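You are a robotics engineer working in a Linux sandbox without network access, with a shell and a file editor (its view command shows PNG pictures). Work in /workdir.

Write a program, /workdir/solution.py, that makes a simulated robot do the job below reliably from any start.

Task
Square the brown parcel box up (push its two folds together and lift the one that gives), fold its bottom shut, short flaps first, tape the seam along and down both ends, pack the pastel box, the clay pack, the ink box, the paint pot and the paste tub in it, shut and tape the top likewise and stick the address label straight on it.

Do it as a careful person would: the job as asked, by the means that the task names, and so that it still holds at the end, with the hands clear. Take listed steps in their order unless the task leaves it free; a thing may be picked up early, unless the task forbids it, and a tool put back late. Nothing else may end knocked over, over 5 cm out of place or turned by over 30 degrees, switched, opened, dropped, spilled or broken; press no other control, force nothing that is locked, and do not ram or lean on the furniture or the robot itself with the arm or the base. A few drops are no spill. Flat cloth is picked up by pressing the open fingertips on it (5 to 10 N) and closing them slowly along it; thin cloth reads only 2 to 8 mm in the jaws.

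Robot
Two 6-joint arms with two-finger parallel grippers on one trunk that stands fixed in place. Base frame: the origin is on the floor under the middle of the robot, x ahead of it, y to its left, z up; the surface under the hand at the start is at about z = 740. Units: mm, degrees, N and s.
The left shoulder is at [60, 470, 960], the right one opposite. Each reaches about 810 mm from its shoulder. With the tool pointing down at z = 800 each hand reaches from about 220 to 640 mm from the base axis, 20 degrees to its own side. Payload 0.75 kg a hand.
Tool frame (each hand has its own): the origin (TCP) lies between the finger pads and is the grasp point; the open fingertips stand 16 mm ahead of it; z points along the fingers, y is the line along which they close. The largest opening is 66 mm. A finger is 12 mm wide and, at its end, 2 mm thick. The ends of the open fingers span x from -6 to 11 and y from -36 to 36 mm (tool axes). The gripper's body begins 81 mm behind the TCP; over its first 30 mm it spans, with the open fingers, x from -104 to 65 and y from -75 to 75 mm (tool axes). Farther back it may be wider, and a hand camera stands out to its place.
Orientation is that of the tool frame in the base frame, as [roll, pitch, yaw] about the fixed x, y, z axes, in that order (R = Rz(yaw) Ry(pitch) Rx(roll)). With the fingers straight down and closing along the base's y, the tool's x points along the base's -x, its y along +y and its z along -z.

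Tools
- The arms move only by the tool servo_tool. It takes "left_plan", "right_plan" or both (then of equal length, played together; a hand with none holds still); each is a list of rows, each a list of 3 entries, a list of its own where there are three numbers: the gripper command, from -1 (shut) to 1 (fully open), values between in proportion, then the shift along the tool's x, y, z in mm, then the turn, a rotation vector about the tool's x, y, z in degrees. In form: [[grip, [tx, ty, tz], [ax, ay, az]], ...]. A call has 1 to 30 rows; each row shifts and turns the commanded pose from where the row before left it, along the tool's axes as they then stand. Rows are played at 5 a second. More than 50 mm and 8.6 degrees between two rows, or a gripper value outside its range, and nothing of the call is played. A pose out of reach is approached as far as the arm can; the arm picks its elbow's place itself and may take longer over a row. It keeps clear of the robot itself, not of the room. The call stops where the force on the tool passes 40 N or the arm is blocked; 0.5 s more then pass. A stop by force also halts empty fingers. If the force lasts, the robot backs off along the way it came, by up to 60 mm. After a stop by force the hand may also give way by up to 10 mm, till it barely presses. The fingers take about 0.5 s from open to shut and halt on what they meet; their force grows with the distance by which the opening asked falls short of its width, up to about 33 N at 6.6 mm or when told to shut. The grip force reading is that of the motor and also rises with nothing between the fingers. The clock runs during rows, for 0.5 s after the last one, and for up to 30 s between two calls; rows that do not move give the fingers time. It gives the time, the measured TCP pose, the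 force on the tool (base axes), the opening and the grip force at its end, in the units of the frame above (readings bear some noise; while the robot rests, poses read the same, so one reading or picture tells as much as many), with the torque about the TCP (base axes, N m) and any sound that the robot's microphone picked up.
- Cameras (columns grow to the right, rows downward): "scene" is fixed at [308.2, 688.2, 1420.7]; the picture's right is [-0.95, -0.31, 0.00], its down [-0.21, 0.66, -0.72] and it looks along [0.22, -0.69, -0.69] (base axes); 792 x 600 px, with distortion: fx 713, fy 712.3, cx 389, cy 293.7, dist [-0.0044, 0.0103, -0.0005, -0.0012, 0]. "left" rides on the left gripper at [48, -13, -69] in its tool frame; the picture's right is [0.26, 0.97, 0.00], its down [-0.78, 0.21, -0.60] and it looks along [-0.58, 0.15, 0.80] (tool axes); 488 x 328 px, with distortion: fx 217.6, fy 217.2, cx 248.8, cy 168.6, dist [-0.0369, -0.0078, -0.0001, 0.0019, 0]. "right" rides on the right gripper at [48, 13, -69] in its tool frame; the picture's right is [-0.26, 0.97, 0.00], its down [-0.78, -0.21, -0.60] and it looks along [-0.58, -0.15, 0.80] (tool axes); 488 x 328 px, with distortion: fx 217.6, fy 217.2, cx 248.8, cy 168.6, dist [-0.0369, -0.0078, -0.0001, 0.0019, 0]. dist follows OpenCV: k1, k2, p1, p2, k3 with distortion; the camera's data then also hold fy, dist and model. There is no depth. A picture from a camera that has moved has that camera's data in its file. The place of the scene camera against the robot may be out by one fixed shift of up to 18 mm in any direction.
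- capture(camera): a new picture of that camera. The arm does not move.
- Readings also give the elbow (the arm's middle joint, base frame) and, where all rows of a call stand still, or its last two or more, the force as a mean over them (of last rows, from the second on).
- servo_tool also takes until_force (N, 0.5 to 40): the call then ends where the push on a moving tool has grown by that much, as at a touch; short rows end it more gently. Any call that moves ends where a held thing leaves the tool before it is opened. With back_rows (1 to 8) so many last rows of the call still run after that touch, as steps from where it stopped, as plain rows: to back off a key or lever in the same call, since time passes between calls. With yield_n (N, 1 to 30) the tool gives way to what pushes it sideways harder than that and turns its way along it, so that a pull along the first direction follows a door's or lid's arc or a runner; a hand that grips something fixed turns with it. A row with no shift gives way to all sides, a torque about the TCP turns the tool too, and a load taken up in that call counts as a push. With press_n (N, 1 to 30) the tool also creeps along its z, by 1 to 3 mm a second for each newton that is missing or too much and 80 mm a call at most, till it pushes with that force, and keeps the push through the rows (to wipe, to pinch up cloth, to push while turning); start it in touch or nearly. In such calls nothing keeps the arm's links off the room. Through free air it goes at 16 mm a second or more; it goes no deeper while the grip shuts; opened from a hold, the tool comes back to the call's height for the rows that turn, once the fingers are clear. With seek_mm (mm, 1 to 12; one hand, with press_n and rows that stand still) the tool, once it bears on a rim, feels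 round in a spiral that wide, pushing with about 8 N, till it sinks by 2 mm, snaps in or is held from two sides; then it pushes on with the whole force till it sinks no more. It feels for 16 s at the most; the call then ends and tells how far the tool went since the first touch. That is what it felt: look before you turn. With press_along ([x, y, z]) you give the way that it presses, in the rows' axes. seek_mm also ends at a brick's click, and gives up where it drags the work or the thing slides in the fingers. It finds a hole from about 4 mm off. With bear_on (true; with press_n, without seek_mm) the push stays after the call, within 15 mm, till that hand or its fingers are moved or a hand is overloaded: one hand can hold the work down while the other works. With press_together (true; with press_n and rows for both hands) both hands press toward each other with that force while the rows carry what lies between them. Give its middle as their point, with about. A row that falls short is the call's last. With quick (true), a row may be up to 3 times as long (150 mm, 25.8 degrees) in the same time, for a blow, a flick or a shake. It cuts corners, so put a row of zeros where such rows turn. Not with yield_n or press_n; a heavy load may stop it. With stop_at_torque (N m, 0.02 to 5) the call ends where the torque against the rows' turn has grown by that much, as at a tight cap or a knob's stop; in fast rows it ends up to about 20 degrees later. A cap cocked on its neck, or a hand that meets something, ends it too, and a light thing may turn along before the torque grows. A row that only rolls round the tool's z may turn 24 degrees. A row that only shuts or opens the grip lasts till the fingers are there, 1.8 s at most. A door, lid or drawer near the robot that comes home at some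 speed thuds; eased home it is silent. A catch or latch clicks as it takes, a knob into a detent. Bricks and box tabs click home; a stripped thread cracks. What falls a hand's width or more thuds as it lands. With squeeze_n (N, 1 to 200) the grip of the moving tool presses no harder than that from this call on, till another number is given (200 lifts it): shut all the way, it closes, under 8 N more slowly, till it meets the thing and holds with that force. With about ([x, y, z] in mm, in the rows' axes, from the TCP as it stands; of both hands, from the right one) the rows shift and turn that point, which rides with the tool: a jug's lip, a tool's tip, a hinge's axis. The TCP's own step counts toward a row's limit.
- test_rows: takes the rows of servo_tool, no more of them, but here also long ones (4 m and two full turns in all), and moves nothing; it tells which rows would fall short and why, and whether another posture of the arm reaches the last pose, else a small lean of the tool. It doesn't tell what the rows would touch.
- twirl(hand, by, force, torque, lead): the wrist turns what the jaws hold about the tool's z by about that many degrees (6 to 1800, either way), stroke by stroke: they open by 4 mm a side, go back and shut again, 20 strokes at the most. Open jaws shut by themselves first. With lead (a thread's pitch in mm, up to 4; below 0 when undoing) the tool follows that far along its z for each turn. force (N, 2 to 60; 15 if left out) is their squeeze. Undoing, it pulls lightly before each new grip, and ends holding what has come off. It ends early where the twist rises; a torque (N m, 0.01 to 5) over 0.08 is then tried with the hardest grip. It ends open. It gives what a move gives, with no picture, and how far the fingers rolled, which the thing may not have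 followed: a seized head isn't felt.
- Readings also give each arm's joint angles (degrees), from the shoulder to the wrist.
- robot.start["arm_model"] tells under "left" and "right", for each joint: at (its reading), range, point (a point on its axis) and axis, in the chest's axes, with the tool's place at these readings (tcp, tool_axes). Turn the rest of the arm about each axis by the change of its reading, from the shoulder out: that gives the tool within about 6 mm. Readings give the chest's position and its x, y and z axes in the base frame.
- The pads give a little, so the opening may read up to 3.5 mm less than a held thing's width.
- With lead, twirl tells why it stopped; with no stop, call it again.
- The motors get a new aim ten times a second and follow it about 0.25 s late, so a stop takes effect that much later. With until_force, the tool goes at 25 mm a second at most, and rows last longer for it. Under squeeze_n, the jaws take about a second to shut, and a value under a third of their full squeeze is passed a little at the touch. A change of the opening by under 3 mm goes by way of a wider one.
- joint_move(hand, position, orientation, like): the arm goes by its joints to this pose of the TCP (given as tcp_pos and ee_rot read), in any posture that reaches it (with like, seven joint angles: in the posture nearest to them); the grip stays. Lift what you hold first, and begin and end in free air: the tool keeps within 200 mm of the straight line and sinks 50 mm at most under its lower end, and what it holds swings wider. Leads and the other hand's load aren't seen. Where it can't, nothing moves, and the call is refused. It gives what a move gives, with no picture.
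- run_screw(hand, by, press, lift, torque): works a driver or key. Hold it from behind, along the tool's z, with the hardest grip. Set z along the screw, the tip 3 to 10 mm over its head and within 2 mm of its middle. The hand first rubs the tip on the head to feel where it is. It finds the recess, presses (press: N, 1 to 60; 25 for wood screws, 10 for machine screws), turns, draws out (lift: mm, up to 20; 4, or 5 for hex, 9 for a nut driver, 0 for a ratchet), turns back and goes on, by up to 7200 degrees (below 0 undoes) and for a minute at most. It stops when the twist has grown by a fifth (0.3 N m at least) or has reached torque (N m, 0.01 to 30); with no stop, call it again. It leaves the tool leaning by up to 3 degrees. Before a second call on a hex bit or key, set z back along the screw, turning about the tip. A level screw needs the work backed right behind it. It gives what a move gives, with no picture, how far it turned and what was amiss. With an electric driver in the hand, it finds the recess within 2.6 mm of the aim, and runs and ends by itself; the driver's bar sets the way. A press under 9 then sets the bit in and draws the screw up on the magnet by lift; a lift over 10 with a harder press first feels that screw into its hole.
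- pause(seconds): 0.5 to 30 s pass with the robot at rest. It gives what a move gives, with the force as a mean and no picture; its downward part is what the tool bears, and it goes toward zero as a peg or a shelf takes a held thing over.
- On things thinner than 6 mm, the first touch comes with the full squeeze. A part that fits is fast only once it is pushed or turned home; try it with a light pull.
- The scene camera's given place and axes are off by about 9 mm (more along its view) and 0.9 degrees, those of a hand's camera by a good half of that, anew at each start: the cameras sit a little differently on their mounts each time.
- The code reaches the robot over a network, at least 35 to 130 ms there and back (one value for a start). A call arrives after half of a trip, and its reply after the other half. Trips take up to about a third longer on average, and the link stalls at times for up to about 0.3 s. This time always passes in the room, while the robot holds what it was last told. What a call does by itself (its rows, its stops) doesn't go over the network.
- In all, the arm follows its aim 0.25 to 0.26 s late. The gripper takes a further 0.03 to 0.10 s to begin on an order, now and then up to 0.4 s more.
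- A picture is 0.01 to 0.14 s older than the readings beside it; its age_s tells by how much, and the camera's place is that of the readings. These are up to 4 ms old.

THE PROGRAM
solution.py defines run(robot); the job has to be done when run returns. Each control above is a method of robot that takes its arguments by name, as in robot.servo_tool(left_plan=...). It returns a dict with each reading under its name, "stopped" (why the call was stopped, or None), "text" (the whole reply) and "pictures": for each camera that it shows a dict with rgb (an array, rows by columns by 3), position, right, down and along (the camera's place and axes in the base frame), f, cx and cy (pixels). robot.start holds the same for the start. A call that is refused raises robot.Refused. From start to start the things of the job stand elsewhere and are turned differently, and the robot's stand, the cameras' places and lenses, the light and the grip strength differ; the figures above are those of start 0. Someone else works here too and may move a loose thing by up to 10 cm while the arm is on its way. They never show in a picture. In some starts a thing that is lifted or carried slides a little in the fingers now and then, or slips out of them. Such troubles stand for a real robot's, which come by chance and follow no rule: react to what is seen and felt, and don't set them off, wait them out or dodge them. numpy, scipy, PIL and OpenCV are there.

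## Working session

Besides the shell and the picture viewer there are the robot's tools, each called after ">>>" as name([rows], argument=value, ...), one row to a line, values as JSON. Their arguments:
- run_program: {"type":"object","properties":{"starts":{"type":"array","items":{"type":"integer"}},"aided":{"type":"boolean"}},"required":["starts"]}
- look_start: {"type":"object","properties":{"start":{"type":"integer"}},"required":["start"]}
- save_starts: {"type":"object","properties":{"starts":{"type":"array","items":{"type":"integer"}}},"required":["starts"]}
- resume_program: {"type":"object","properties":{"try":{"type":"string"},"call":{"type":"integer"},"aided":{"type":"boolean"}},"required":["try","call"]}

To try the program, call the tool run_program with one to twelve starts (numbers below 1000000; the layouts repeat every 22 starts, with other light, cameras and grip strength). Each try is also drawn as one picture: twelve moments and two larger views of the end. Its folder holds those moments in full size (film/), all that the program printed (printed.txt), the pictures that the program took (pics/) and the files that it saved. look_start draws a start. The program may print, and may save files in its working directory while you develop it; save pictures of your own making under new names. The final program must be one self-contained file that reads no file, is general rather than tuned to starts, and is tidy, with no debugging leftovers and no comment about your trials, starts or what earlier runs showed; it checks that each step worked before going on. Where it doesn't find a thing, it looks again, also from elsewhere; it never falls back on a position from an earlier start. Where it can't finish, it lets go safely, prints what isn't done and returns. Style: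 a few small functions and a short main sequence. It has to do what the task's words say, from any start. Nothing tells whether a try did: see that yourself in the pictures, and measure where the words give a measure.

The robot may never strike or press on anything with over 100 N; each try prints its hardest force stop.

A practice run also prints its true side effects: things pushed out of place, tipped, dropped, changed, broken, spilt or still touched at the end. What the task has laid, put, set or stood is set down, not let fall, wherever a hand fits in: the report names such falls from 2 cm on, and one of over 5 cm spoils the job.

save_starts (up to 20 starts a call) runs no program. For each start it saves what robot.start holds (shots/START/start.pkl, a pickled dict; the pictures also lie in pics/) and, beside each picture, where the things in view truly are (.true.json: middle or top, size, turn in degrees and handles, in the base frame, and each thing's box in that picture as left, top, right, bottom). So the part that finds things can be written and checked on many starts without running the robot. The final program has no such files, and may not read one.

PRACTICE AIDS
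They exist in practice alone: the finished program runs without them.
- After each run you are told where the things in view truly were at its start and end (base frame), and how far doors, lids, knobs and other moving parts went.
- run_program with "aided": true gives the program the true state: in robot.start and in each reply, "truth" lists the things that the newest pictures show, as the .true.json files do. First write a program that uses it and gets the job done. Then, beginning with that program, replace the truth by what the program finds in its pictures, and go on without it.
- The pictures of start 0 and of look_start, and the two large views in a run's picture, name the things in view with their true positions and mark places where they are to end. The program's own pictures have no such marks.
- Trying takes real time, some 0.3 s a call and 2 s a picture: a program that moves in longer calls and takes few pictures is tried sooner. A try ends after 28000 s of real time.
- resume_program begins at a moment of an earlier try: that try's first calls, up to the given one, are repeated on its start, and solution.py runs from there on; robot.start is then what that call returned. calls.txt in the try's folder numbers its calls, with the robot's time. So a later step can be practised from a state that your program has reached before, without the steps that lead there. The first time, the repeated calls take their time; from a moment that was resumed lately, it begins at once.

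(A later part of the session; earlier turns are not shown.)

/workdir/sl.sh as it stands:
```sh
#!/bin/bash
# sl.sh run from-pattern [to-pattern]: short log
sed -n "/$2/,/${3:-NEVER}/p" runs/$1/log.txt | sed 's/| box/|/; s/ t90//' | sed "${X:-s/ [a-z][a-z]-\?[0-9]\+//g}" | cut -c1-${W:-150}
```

View /workdir/v/a.png

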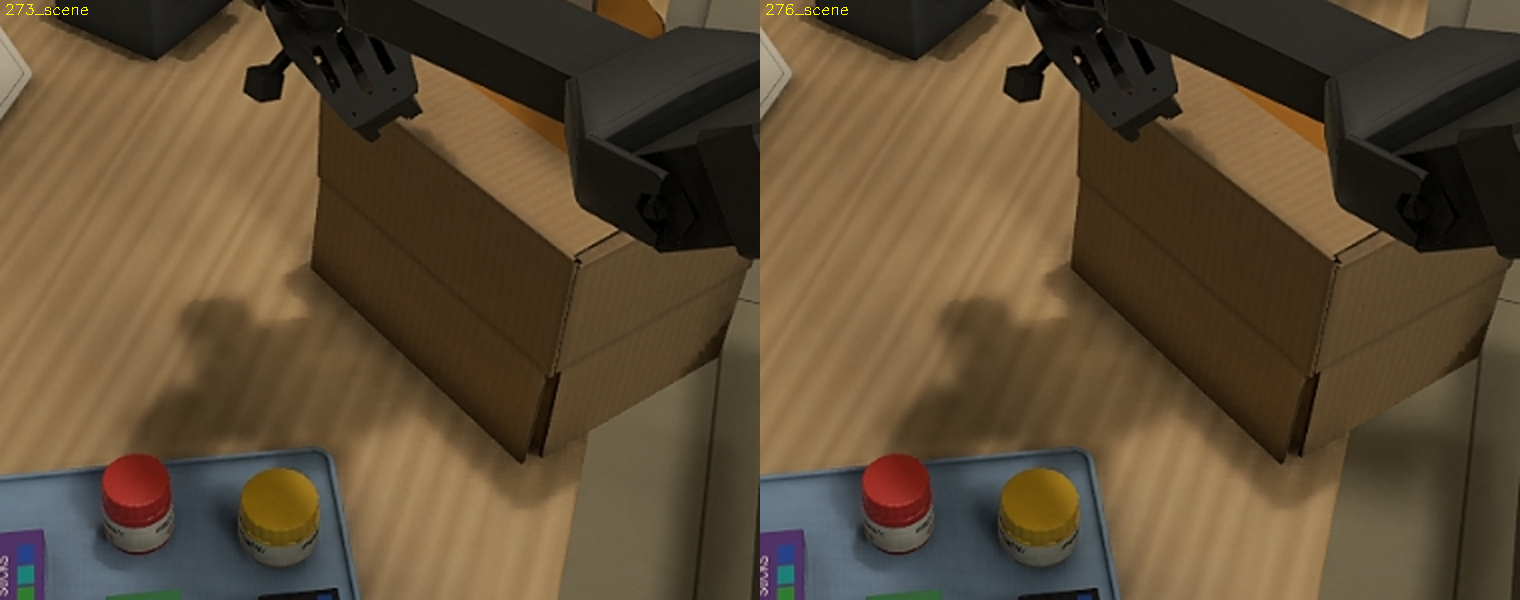

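```bash
cd /workdir; ./sl.sh 085_start0 '== prep' '== exp' | cut -c1-130; diff <(cut -d' ' -f1,2 runs/083_start0/calls.txt | head -191) <(cut -d' ' -f1,2 runs/085_start0/calls.txt | head -191) | head -8; for n in 100 130 150 170 180 191; do sed -n "${n}p" runs/083_start0/calls.txt runs/085_start0/calls.txt -s | tr '\n' ' '; echo; done; ./sl.sh 083_start0 'along_the_seam:13' 'return_gun' | cut -c1-150
```

```text
== prep #191 real 0
#192 look:2 t374 r:[469 -423 961] e[0 0 -1] F[-2 0 0] w66 |[396 79 866] y144
 fit GUN #194 right ok q0.71 n36 s18 x[502.9 -418.3 -6.1] err[-2.1 -2.3 -0.1] 0.4s
#195 take_gun:5 t383 r:[448 -424 930] e[2 1 -1] F[-3 -1 0] w66 |[396 79 866] y144
#196 take_gun:5 t386 r:[436 -428 919] e[1 0 0] F[-3 -1 0] w66 |[396 79 866] y144
#197 take_gun:6 t388 r:[440 -428 860] e[0 1 1] F[-5 0 1] w66 |[396 79 866] y144
 fit GUN #198 right ok q0.66 n33 s15 x[503.9 -418.5 -6.2] err[-1.1 -2.5 -0.2] 0.1s
#199 take_gun:13 t390 r:[459 -426 748] e[2 4 0] F[-3 1 2] w66 |[396 79 866] y144
#200 take_gun:14 t391 r:[460 -429 748] e[2 1 0] F[5 1 -3] w66 |[396 79 866] y144
#201 take_gun:14 t392 r:[457 -431 748] e[0 0 0] F[4 1 -3] w66 |[396 79 866] y144
#202 take_gun:15 t394 r:[457 -431 748] e[-1 -1 0] F[5 0 0] w22 |[396 79 866] y144
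#203 take_gun:22 t398 r:[535 -439 931] e[-1 0 -5] F[-3 1 -5] w22 |[396 79 866] y144
#204 take_gun:23 t400 r:[492 -435 1000] e[-1 -1 -6] F[5 1 -4] w22 |[396 79 866] y144
== exp #204 real 20
4c4
< 4 11.2
---
> 4 11.3
6,7c6,7
< 6 12.3
< 7 19.7
---
100 208.1 s servo_tool 100 206.5 s servo_tool 
130 273.9 s servo_tool 130 272.2 s servo_tool 
150 297.4 s servo_tool 150 296.2 s servo_tool 
170 331.7 s servo_tool 170 330.4 s servo_tool 
180 345.6 s servo_tool 180 343.8 s servo_tool 
191 372.8 s capture 191 371.2 s capture 
#162 along_the_seam:13 t320 r:[347 39 1114] e[2 -1 2] F[-2 -6 -7] w22 |[465 20 866] y143
#163 along_the_seam:13 t320 r:[341 44 1114] e[2 -1 2] F[-2 -7 -8] w22 |[465 20 866] y143
#164 along_the_seam:13 t321 r:[335 48 1113] e[2 -1 1] F[-3 -6 -7] w22 |[465 20 866] y143
#165 along_the_seam:13 t322 r:[328 53 1114] e[2 0 2] F[-3 -8 -8] w22 |[465 20 866] y143
#166 along_the_seam:13 t323 r:[322 58 1115] e[2 -1 3] F[-2 -8 -8] w22 |[465 20 866] y143
#167 along_the_seam:13 t323 r:[316 63 1115] e[3 0 3] F[-2 -8 -8] w22 |[465 20 866] y143
#168 along_the_seam:13 t324 r:[311 67 1115] e[4 -1 3] F[-1 -2 -5] w22 |[465 20 866] y143
#169 along_the_seam:13 t325 r:[304 71 1116] e[4 -1 4] F[-3 -8 -7] w22 |[465 20 866] y143
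 WARN down_the_near_end:3 {'right reach': (-9 29)}
#170 down_the_near_end:3 t332 r:[206 141 1067] e[2 0 12] F[0 1 -2] w22 |[465 20 866] y143
 WARN down_the_near_end:5 {'right reach': (-8 0)}
#171 down_the_near_end:5 t333 r:[199 148 1035] e[2 1 7] F[1 -6 -5] w22 |[465 20 866] y143
 WARN down_the_near_end:5 {'right reach': (-5 0)}
#172 down_the_near_end:5 t334 r:[190 139 1020] e[1 2 -2] F[1 -3 -5] w22 |[465 20 866] y143
#173 down_the_near_end:6 t336 r:[206 128 1030] e[3 1 6] F[-1 13 -4] w22 l:[424 17 924] e[1 1 16] F[-1 2 31] w33 |[465 20 866] y143
 #174 heard: rip
#174 down_the_near_end:8 t337 r:[216 124 1031] e[6 -2 11] F[-4 11 -5] w22 |[465 20 866] y143
#175 down_the_near_end:8 t338 r:[219 121 1027] e[-2 2 13] F[-6 16 -3] w22 |[465 20 866] y143
 #176 heard: rip
#176 down_the_near_end:8 t340 r:[222 119 1012] e[-2 3 14] F[-5 16 -4] w22 |[465 19 866] y143
 #177 heard: rip
#177 down_the_near_end:8 t341 r:[224 117 999] e[-2 3 13] F[-6 14 -5] w23 |[465 19 866] y143
#178 down_the_near_end:11 t342 r:[237 107 1012] e[-3 4 13] F[-4 12 -5] w23 |[465 19 866] y143
 #179 heard: snap
#179 down_the_near_end:11 t344 r:[249 96 1025] e[-4 5 12] F[-3 14 -4] w23 |[465 19 866] y143
#180 down_the_near_end:15 t346 r:[248 111 1040] e[4 0 9] F[0 -9 -5] w23 l:[425 16 924] e[1 0 16] F[1 3 33] w33 |[465 19 866] y143
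#181 down_the_near_end:16 t350 r:[371 -168 1170] e[5 -5 1] F[4 3 -1] w22 l:[327 270 989] e[2 0 1] F[4 -1 0] w33 |[468 25 866] y143
#182 return_gun:2 t354 r:[472 -439 987] e[2 -2 -1] F[0 2 -3] w22 |[468 25 866] y143
```

```bash
cd /workdir; ls; wc -l src/*.py; cat dev.py; cat solution.py
```

```text
__pycache__
cal.pkl
cam.py
common.py
d.sh
dev.py
dry.py
e.py
err.pkl
fitf.py
fitk.py
kin.py
last.sh
lay.py
layouts.pkl
lg.sh
lib0.py
lib1.py
ls.sh
mont.py
pics
rep.py
rp.py
runs
shots
sl.sh
solution.py
src
srch.py
start0
t.py
t10.py
t2.py
t3.py
t4.py
t5.py
t6.py
t7.py
t8.py
t9.py
tab.py
v
vd.py
vis0.py
  325 src/a_base.py
  279 src/b_vision.py
   83 src/c_models.py
   98 src/d_look.py
  165 src/e_box.py
  257 src/f_tape.py
  152 src/g_pack.py
   77 src/h_label.py
    3 src/z_main.py
 1439 total
"""Development harness: logging against the truth, collision warnings, snapshots, watchdog."""
import sys,glob,pickle,signal,time,re,copy,os,traceback,builtins,warnings,types
warnings.simplefilter('ignore')
import numpy as np,cv2
cv2.setNumThreads(1)
import ctypes
if not os.environ.get('NOMALLOC'): _c=ctypes.CDLL('libc.so.6');_c.mallopt(-3,1<<25);_c.mallopt(-1,1<<27)
np.set_printoptions(precision=1,suppress=True,linewidth=220)
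SRC=''.join(open(f).read() for f in sorted(glob.glob('/workdir/src/*.py')))
import linecache
linecache.cache['build']=(len(SRC),None,SRC.splitlines(True),'build')
B=types.ModuleType('build');sys.modules['build']=B;exec(compile(SRC,'build','exec'),B.__dict__)
vec,Z=B.vec,B.Z
LOG=[None]
def log(*a):
    s=re.sub(r'\[ +','[',re.sub(r'  +',' ',' '.join(map(str,a)))).replace(',','')
    if LOG[0]: LOG[0].write(s+'\n');LOG[0].flush()
    elif 'WARN' in s or 'EXC' in s: builtins.print(s)
def I(v): return np.round(v).astype(int)
def where():
    f=sys._getframe(2);o=[]
    while f:
        if f.f_code.co_filename=='build' and 'self' not in f.f_code.co_varnames and not f.f_code.co_name.startswith('<'): o.append(f'{f.f_code.co_name}:{f.f_lineno-f.f_code.co_firstlineno}')
        f=f.f_back
    return o[0] if o else '?'
def balls(h,p,R,g):
    q=B.inverse(h,p,R);el,w=B.links(h,q)[:2];o=16.5*(g+1);s=B.SIDE[h]
    A=[(0,k*(o+d),z,r) for k in(-1,1) for d,z,r in((1,10,6),(3,-4,9),(6,-20,14),(9,-42,22))]
    A+=[(0,y,-85,21) for y in(-60,-30,0,30,60)]+[(48,13*s,-69,16),(-10,0,-115,28),(-50,0,-118,22),(-82,0,-115,29),(0,0,-150,32),(0,0,-200,32)]
    A=np.array(A,float);P=np.c_[p+A[:,:3]@R.T,A[:,3]]
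    return np.r_[P,[[*(w+(el-w)*t),30] for t in np.arange(.12,1.01,.11)]],q
def gap(A,C): return (np.linalg.norm(A[:,None,:3]-C[None,:,:3],axis=2)-A[:,None,3]-C[None,:,3]).min()
class Proxy:
    def __init__(s,robot,n=0): s.r,s.n,s.T,s.new,s.start,s.pic,s.k=robot,n,{},{},robot.start,None,0;s.Refused=robot.Refused;s.note(robot.start)
    def note(s,r):
        s.new={t['name'].replace('brown parcel ',''):t for t in r.get('truth',[])};s.T.update(s.new)
        for l in r.get('text','').split('\n'):
            if 'heard' in l: log(f'  #{s.n}',l)
    def __getattr__(s,k):
        def call(**kw):
            r=getattr(s.r,k)(**kw);s.n+=1;s.note(r)
            if k=='capture': s.pic=r['pictures'][kw['camera']]
            return r
        return call
    def state(s):
        T=s.new;o=''
        if 'box' in T: b=T['box'];o+=f' | box{I(b["centre"])} y{b["yaw"]:.0f} t{b["tilt"]}'
        for k,t in sorted(T.items()):
            if k.startswith('box ') and 'now' in t and k!='box back wall' and abs(t['now'])>2.5 and not(k=='box right wall' and 'box left wall' in T): o+=' '+''.join(w[0] for w in k.split()[1:3])+f'{t["now"]:.0f}'
        return o
class Dry:
    class Refused(Exception): pass
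    def __init__(s,n): s.start={k:v for k,v in pickle.load(open(f'/workdir/shots/{n}/start.pkl','rb')).items()};s.bot=None;s.rows=0
    def reply(s):
        r=dict(s.start,stopped=None,text='')
        for h,a in s.bot.arm.items():
            r[h+'_tcp_pos']=list(a.aim.p);r[h+'_ee_rot']=list(B.Rotation.from_matrix(a.aim.R).as_euler('xyz',degrees=True));r[h+'_width']=max(3,33*(a.aim.grip+1))
        return r
    def servo_tool(s,squeeze_n=0,**k): s.rows+=max(map(len,k.values()))+2.5;return s.reply()
    def pause(s,**k): return s.reply()
    def capture(s,camera): return s.start
OBST={'h':None}
play0=B.Arms.play
def play(self,points,*more):
    w=where();worst={};now={h:self.aim(h) for h in B.HANDS};last={};free=sys._getframe(2).f_code.co_name=='go'
    for k in range(len(next(iter(points.values())))):
        now.update({h:p[k] for h,p in points.items()});A={h:balls(h,t.p,B.within_reach(h,t.p,t.R),t.grip) for h,t in now.items()};c={'arms':gap(A['left'][0],A['right'][0])-12}
        for h in points:
            P,q=A[h];m=np.minimum(q-B.LOWEST,B.HIGHEST-q);c[f'{h} J{m.argmin()+1}']=m.min()-2;c[h+' table']=(P[8:,2]-P[8:,3]).min()-743;c[h+' reach']=B.REACH+3-B.stretch(h,now[h].p,now[h].R)
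            if h in last: c[h+' fast']=22-np.abs(q-last[h]).max()
            last[h]=q;N=P[P[:,0]-P[:,3]<175]
            if len(N): c[h+' stand']=(N[:,2]-N[:,3]).min()-840
            if free and OBST['h'] and self.box is not None:
                c[h+' box']=(np.linalg.norm(np.maximum(np.abs(self.box.local(P[:,:3]))-(114,84,OBST['h']),0),axis=1)-P[:,3]).min()-10
        for key,v in c.items():
            if v<worst.get(key,(0,))[0]: worst[key]=(v,k)
    if worst: log(f'  WARN {w}',{k:(round(float(v[0])),v[1]) for k,v in worst.items()})
    try: play0(self,points,*more)
    except B.Trouble:
        log('  TEXT',[(k,v) for k,v in self.reply.items() if 'joint' in k],self.reply['text'][-300:].replace('\n',' / '));raise
    finally:
        o=f'#{self.robot.n} {w} t{self.reply["clock"]:.0f}'
        for h in points: o+=f' {h[0]}:{I(self.fingertip(h))} e{I(self.pose(h)[0]-self.aim(h).p)} F{I(self.reply[h+"_contact_force"])} w{self.width(h):.0f}'
        g=self.robot.new.get('red tape gun');ro=getattr(self,'roller',None)
        if g and ro is not None and self.arm['right'].weight: o=re.sub(r' r:.*? w',' w',o)+f' RO{I(ro.at())} ld{I(ro.lead)} gun{I(self.box.local(vec(*g["centre"]))-ro.top*Z)} foot{g["foot_top_z"][0]-740-ro.top:.0f} t{g["tilt"]}';log(o)
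        else: log(o+self.robot.state())
    for hook in HOOKS: hook(self,w)
HOOKS=[]
B.Arms.play=play
def over(v,model,x,col=(0,255,0),im=None):
    im=v.rgb.copy() if im is None else im;G=model.groups(*x[:-6]);W=B.outline(v,G,x[-6:])
    if len(W):
        for a,b in np.clip(v.pixels(W@v.local(np.vstack(G),x[-6:])),-2000,2000): cv2.line(im,tuple((a*16).astype(int)),tuple(((a*3+b*2)*3.2).astype(int)),col,1,cv2.LINE_AA,4)
    return im
def name_of(m): return next((k for k,v in vars(B).items() if v is m),None) or next((g.name.split()[0] for g in B.GOODS if g.model is m),m.colour or 'model')
def truth_of(name,T):
    try:
        if name in('FLAT_BOX','LYING_BOX'): b=T['box'];return vec(*b['centre'][:2],b['yaw']+90,*([wall(T)]*(name!='FLAT_BOX')))
        if name=='GUN': b=T['red tape gun'];return vec(*b['centre'][:2],b['yaw'])
        if name=='LABEL': b=T['address label'];return vec(*b['centre'][:2],b['yaw']+90)
        for g in B.GOODS:
            if g.name.startswith(name): return vec(*T[g.name]['centre'][:2],T[g.name]['yaw'])
        b=T['box'];yaw=(b['yaw']+128)%180-128;a=wall(T);S=B.Rz(yaw);k=1 if (vec(*b['centre'])-vec(*T['box inside']['top']))@S[:,1]>0 else -1
        c=vec(*b['centre'])-k*S@vec(81.7*B.cos(a),81.7*B.sin(a),0);return vec(*c[:2],yaw,a)
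    except Exception as e: return None
def wall(T): return T['box left wall']['now'] if 'box left wall' in T else T['box right wall']['now'] if 'box right wall' in T else 180-T['box back wall']['now']
snap0,fit0=B.Eyes.snap,B.Eyes.fit
def snap(self,camera,cover=True):
    v=snap0(self,camera,cover);r=self.arms.robot;v.n=r.n;v.T={**r.T};v.fresh=dict(r.new)
    if LOG[0]:
        pic=dict(r.pic);pic['rgb']=cv2.imencode('.jpg',np.asarray(pic['rgb'])[:,:,::-1],[cv2.IMWRITE_JPEG_QUALITY,97,cv2.IMWRITE_JPEG_SAMPLING_FACTOR,cv2.IMWRITE_JPEG_SAMPLING_FACTOR_444])[1]
        pickle.dump(dict(cam=camera,pic=pic,r={k:x for k,x in self.arms.reply.items() if k!='pictures'},T=v.T,state=self.state,cov=self.cov,where=where(),box=self.arms.box),open(f'ov/{r.n:03d}.pkl','wb'))
    return v
def fit(self,view,model,guesses=None,doubt=None,least=12):
    t0=time.time();self.last=None;x=fit0(self,view,model,guesses,doubt,least);m=self.last;name=name_of(model);t=truth_of(name,view.T)
    if m is None: log(f'  fit {name} #{view.n} no guess');return x
    k=len(m.x)-6;e=None if t is None or not k else B.wrap(m.x[:k][:len(t)]-t[:k])
    log(f'  fit {name} #{view.n} {view.camera} {"ok" if x is not None else "NO"} q{m.quality:.2f} n{m.seen} s{m.score:.0f} x{m.x[:k]} err{e} {time.time()-t0:.1f}s')
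    cv2.imwrite(f'ov/{view.n:03d}_{name}.jpg',over(view,model,m.x,(0,255,0) if x is not None else(255,0,255))[:,:,::-1]);return x
R0=B.Roller.__init__
def R1(s,bot,*a): R0(s,bot,*a);bot.roller=s
B.Roller.__init__=R1
def make(upto=None,resume=None,limit=1800,extra=None,only=None):
    def run(robot):
        def alarm(*a): raise SystemError('watchdog')
        signal.signal(signal.SIGALRM,alarm);signal.alarm(limit);t0=time.time()
        dry=isinstance(robot,Dry)
        if not dry: LOG[0]=open('log.txt','w');os.makedirs('ov',exist_ok=True);B.Eyes.snap,B.Eyes.fit=snap,fit
        proxy=Proxy(robot);names=[s.__name__ for s in B.STEPS];first=0
        if resume and not dry:
            proxy.n,proxy.T,state=pickle.load(open(f'/workdir/runs/{resume[0]}/{resume[1]}.pkl','rb'));bot=B.Worker(proxy);eyes=state.pop('eyes');bot.__dict__.update(state);bot.eyes.state,bot.eyes.cov=eyes;first=names.index(resume[1]) if resume[1] in names else 0;[setattr(a,'sag',getattr(a,'sag',np.zeros(6))) for a in bot.arm.values()]
        else: bot=B.Worker(proxy)
        if dry: robot.bot=bot
        step=None
        try:
            for step in only or B.STEPS[first:names.index(upto)+1 if upto else None]:
                log(f'== {step.__name__} #{proxy.n} real {time.time()-t0:.0f}')
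                OBST['h']=HEIGHTS.get(step.__name__)
                if not dry: pickle.dump((proxy.n,proxy.T,{**{k:v for k,v in vars(bot).items() if k not in('robot','eyes','reply','roller')},'reply':{k:v for k,v in bot.reply.items() if k!='pictures'},'eyes':(bot.eyes.state,bot.eyes.cov)}),open(f'{step.__name__}.pkl','wb'))
                step(bot)
            if extra: extra(bot)
            builtins.print('DONE',f'{time.time()-t0:.0f}s');log('== done',bot.eyes.state[:12],bot.eyes.state[15:27])
        except Exception as e:
            tb=[f'{x.name}:{x.lineno}' for x in traceback.extract_tb(e.__traceback__)[1:]]
            log('EXC',repr(e)[:200],tb);dry or builtins.print('EXC',step and step.__name__,repr(e)[:120])
            if not dry and not isinstance(e,SystemError): proxy.capture(camera='scene')
        signal.alarm(0)
    return run
HEIGHTS={'square':252,'fold_bottom':252,'tape_bottom':176,'turn_over':176,'pack':172,'to_shutting':172,'fold_top':172,'tape_top':95,'label':95}
import sys;sys.path.insert(0,'/workdir')
import dev
from build import *
def prep(bot):
    take_gun(bot)
def exp(bot):
    box=bot.box;top=BOTTOM
    r=Roller(bot,top);r.sits(49,-9,-1)
    bot.go(right=r.to(100,70,0,v=-55))
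    bot.go(left=tip(box(-20,60,top+60),box.lean(-10,40,-100),SHUT));bot.move(step=8,left=tip(box(-20,55,top-2),box.lean(-10,40,-100),SHUT,-10*Z))
    bot.eyes.snap('scene')
    def at(u,z,F=0,**k): bot.move(right=r.to(u,z,3,-F*Z,v=-50),**k)
    at(100,20);at(100,0,0,step=4);at(100,0,7);u=85;at(u,0,7,step=6)
    for g in (20,30,40,50):
        dev.log('gap',g);at(u,14);u-=g;at(u,14,step=6);at(u,0,0,step=4);at(u,0,7);u-=10;at(u,0,7,step=6)
    at(u,30);bot.eyes.snap('scene');at(u,120);bot.move(right=r.to(100,120,0,v=-200));bot.eyes.snap('scene')
run=dev.make(resume=('083_start0','turn_over'),limit=500,only=[prep,exp])
```

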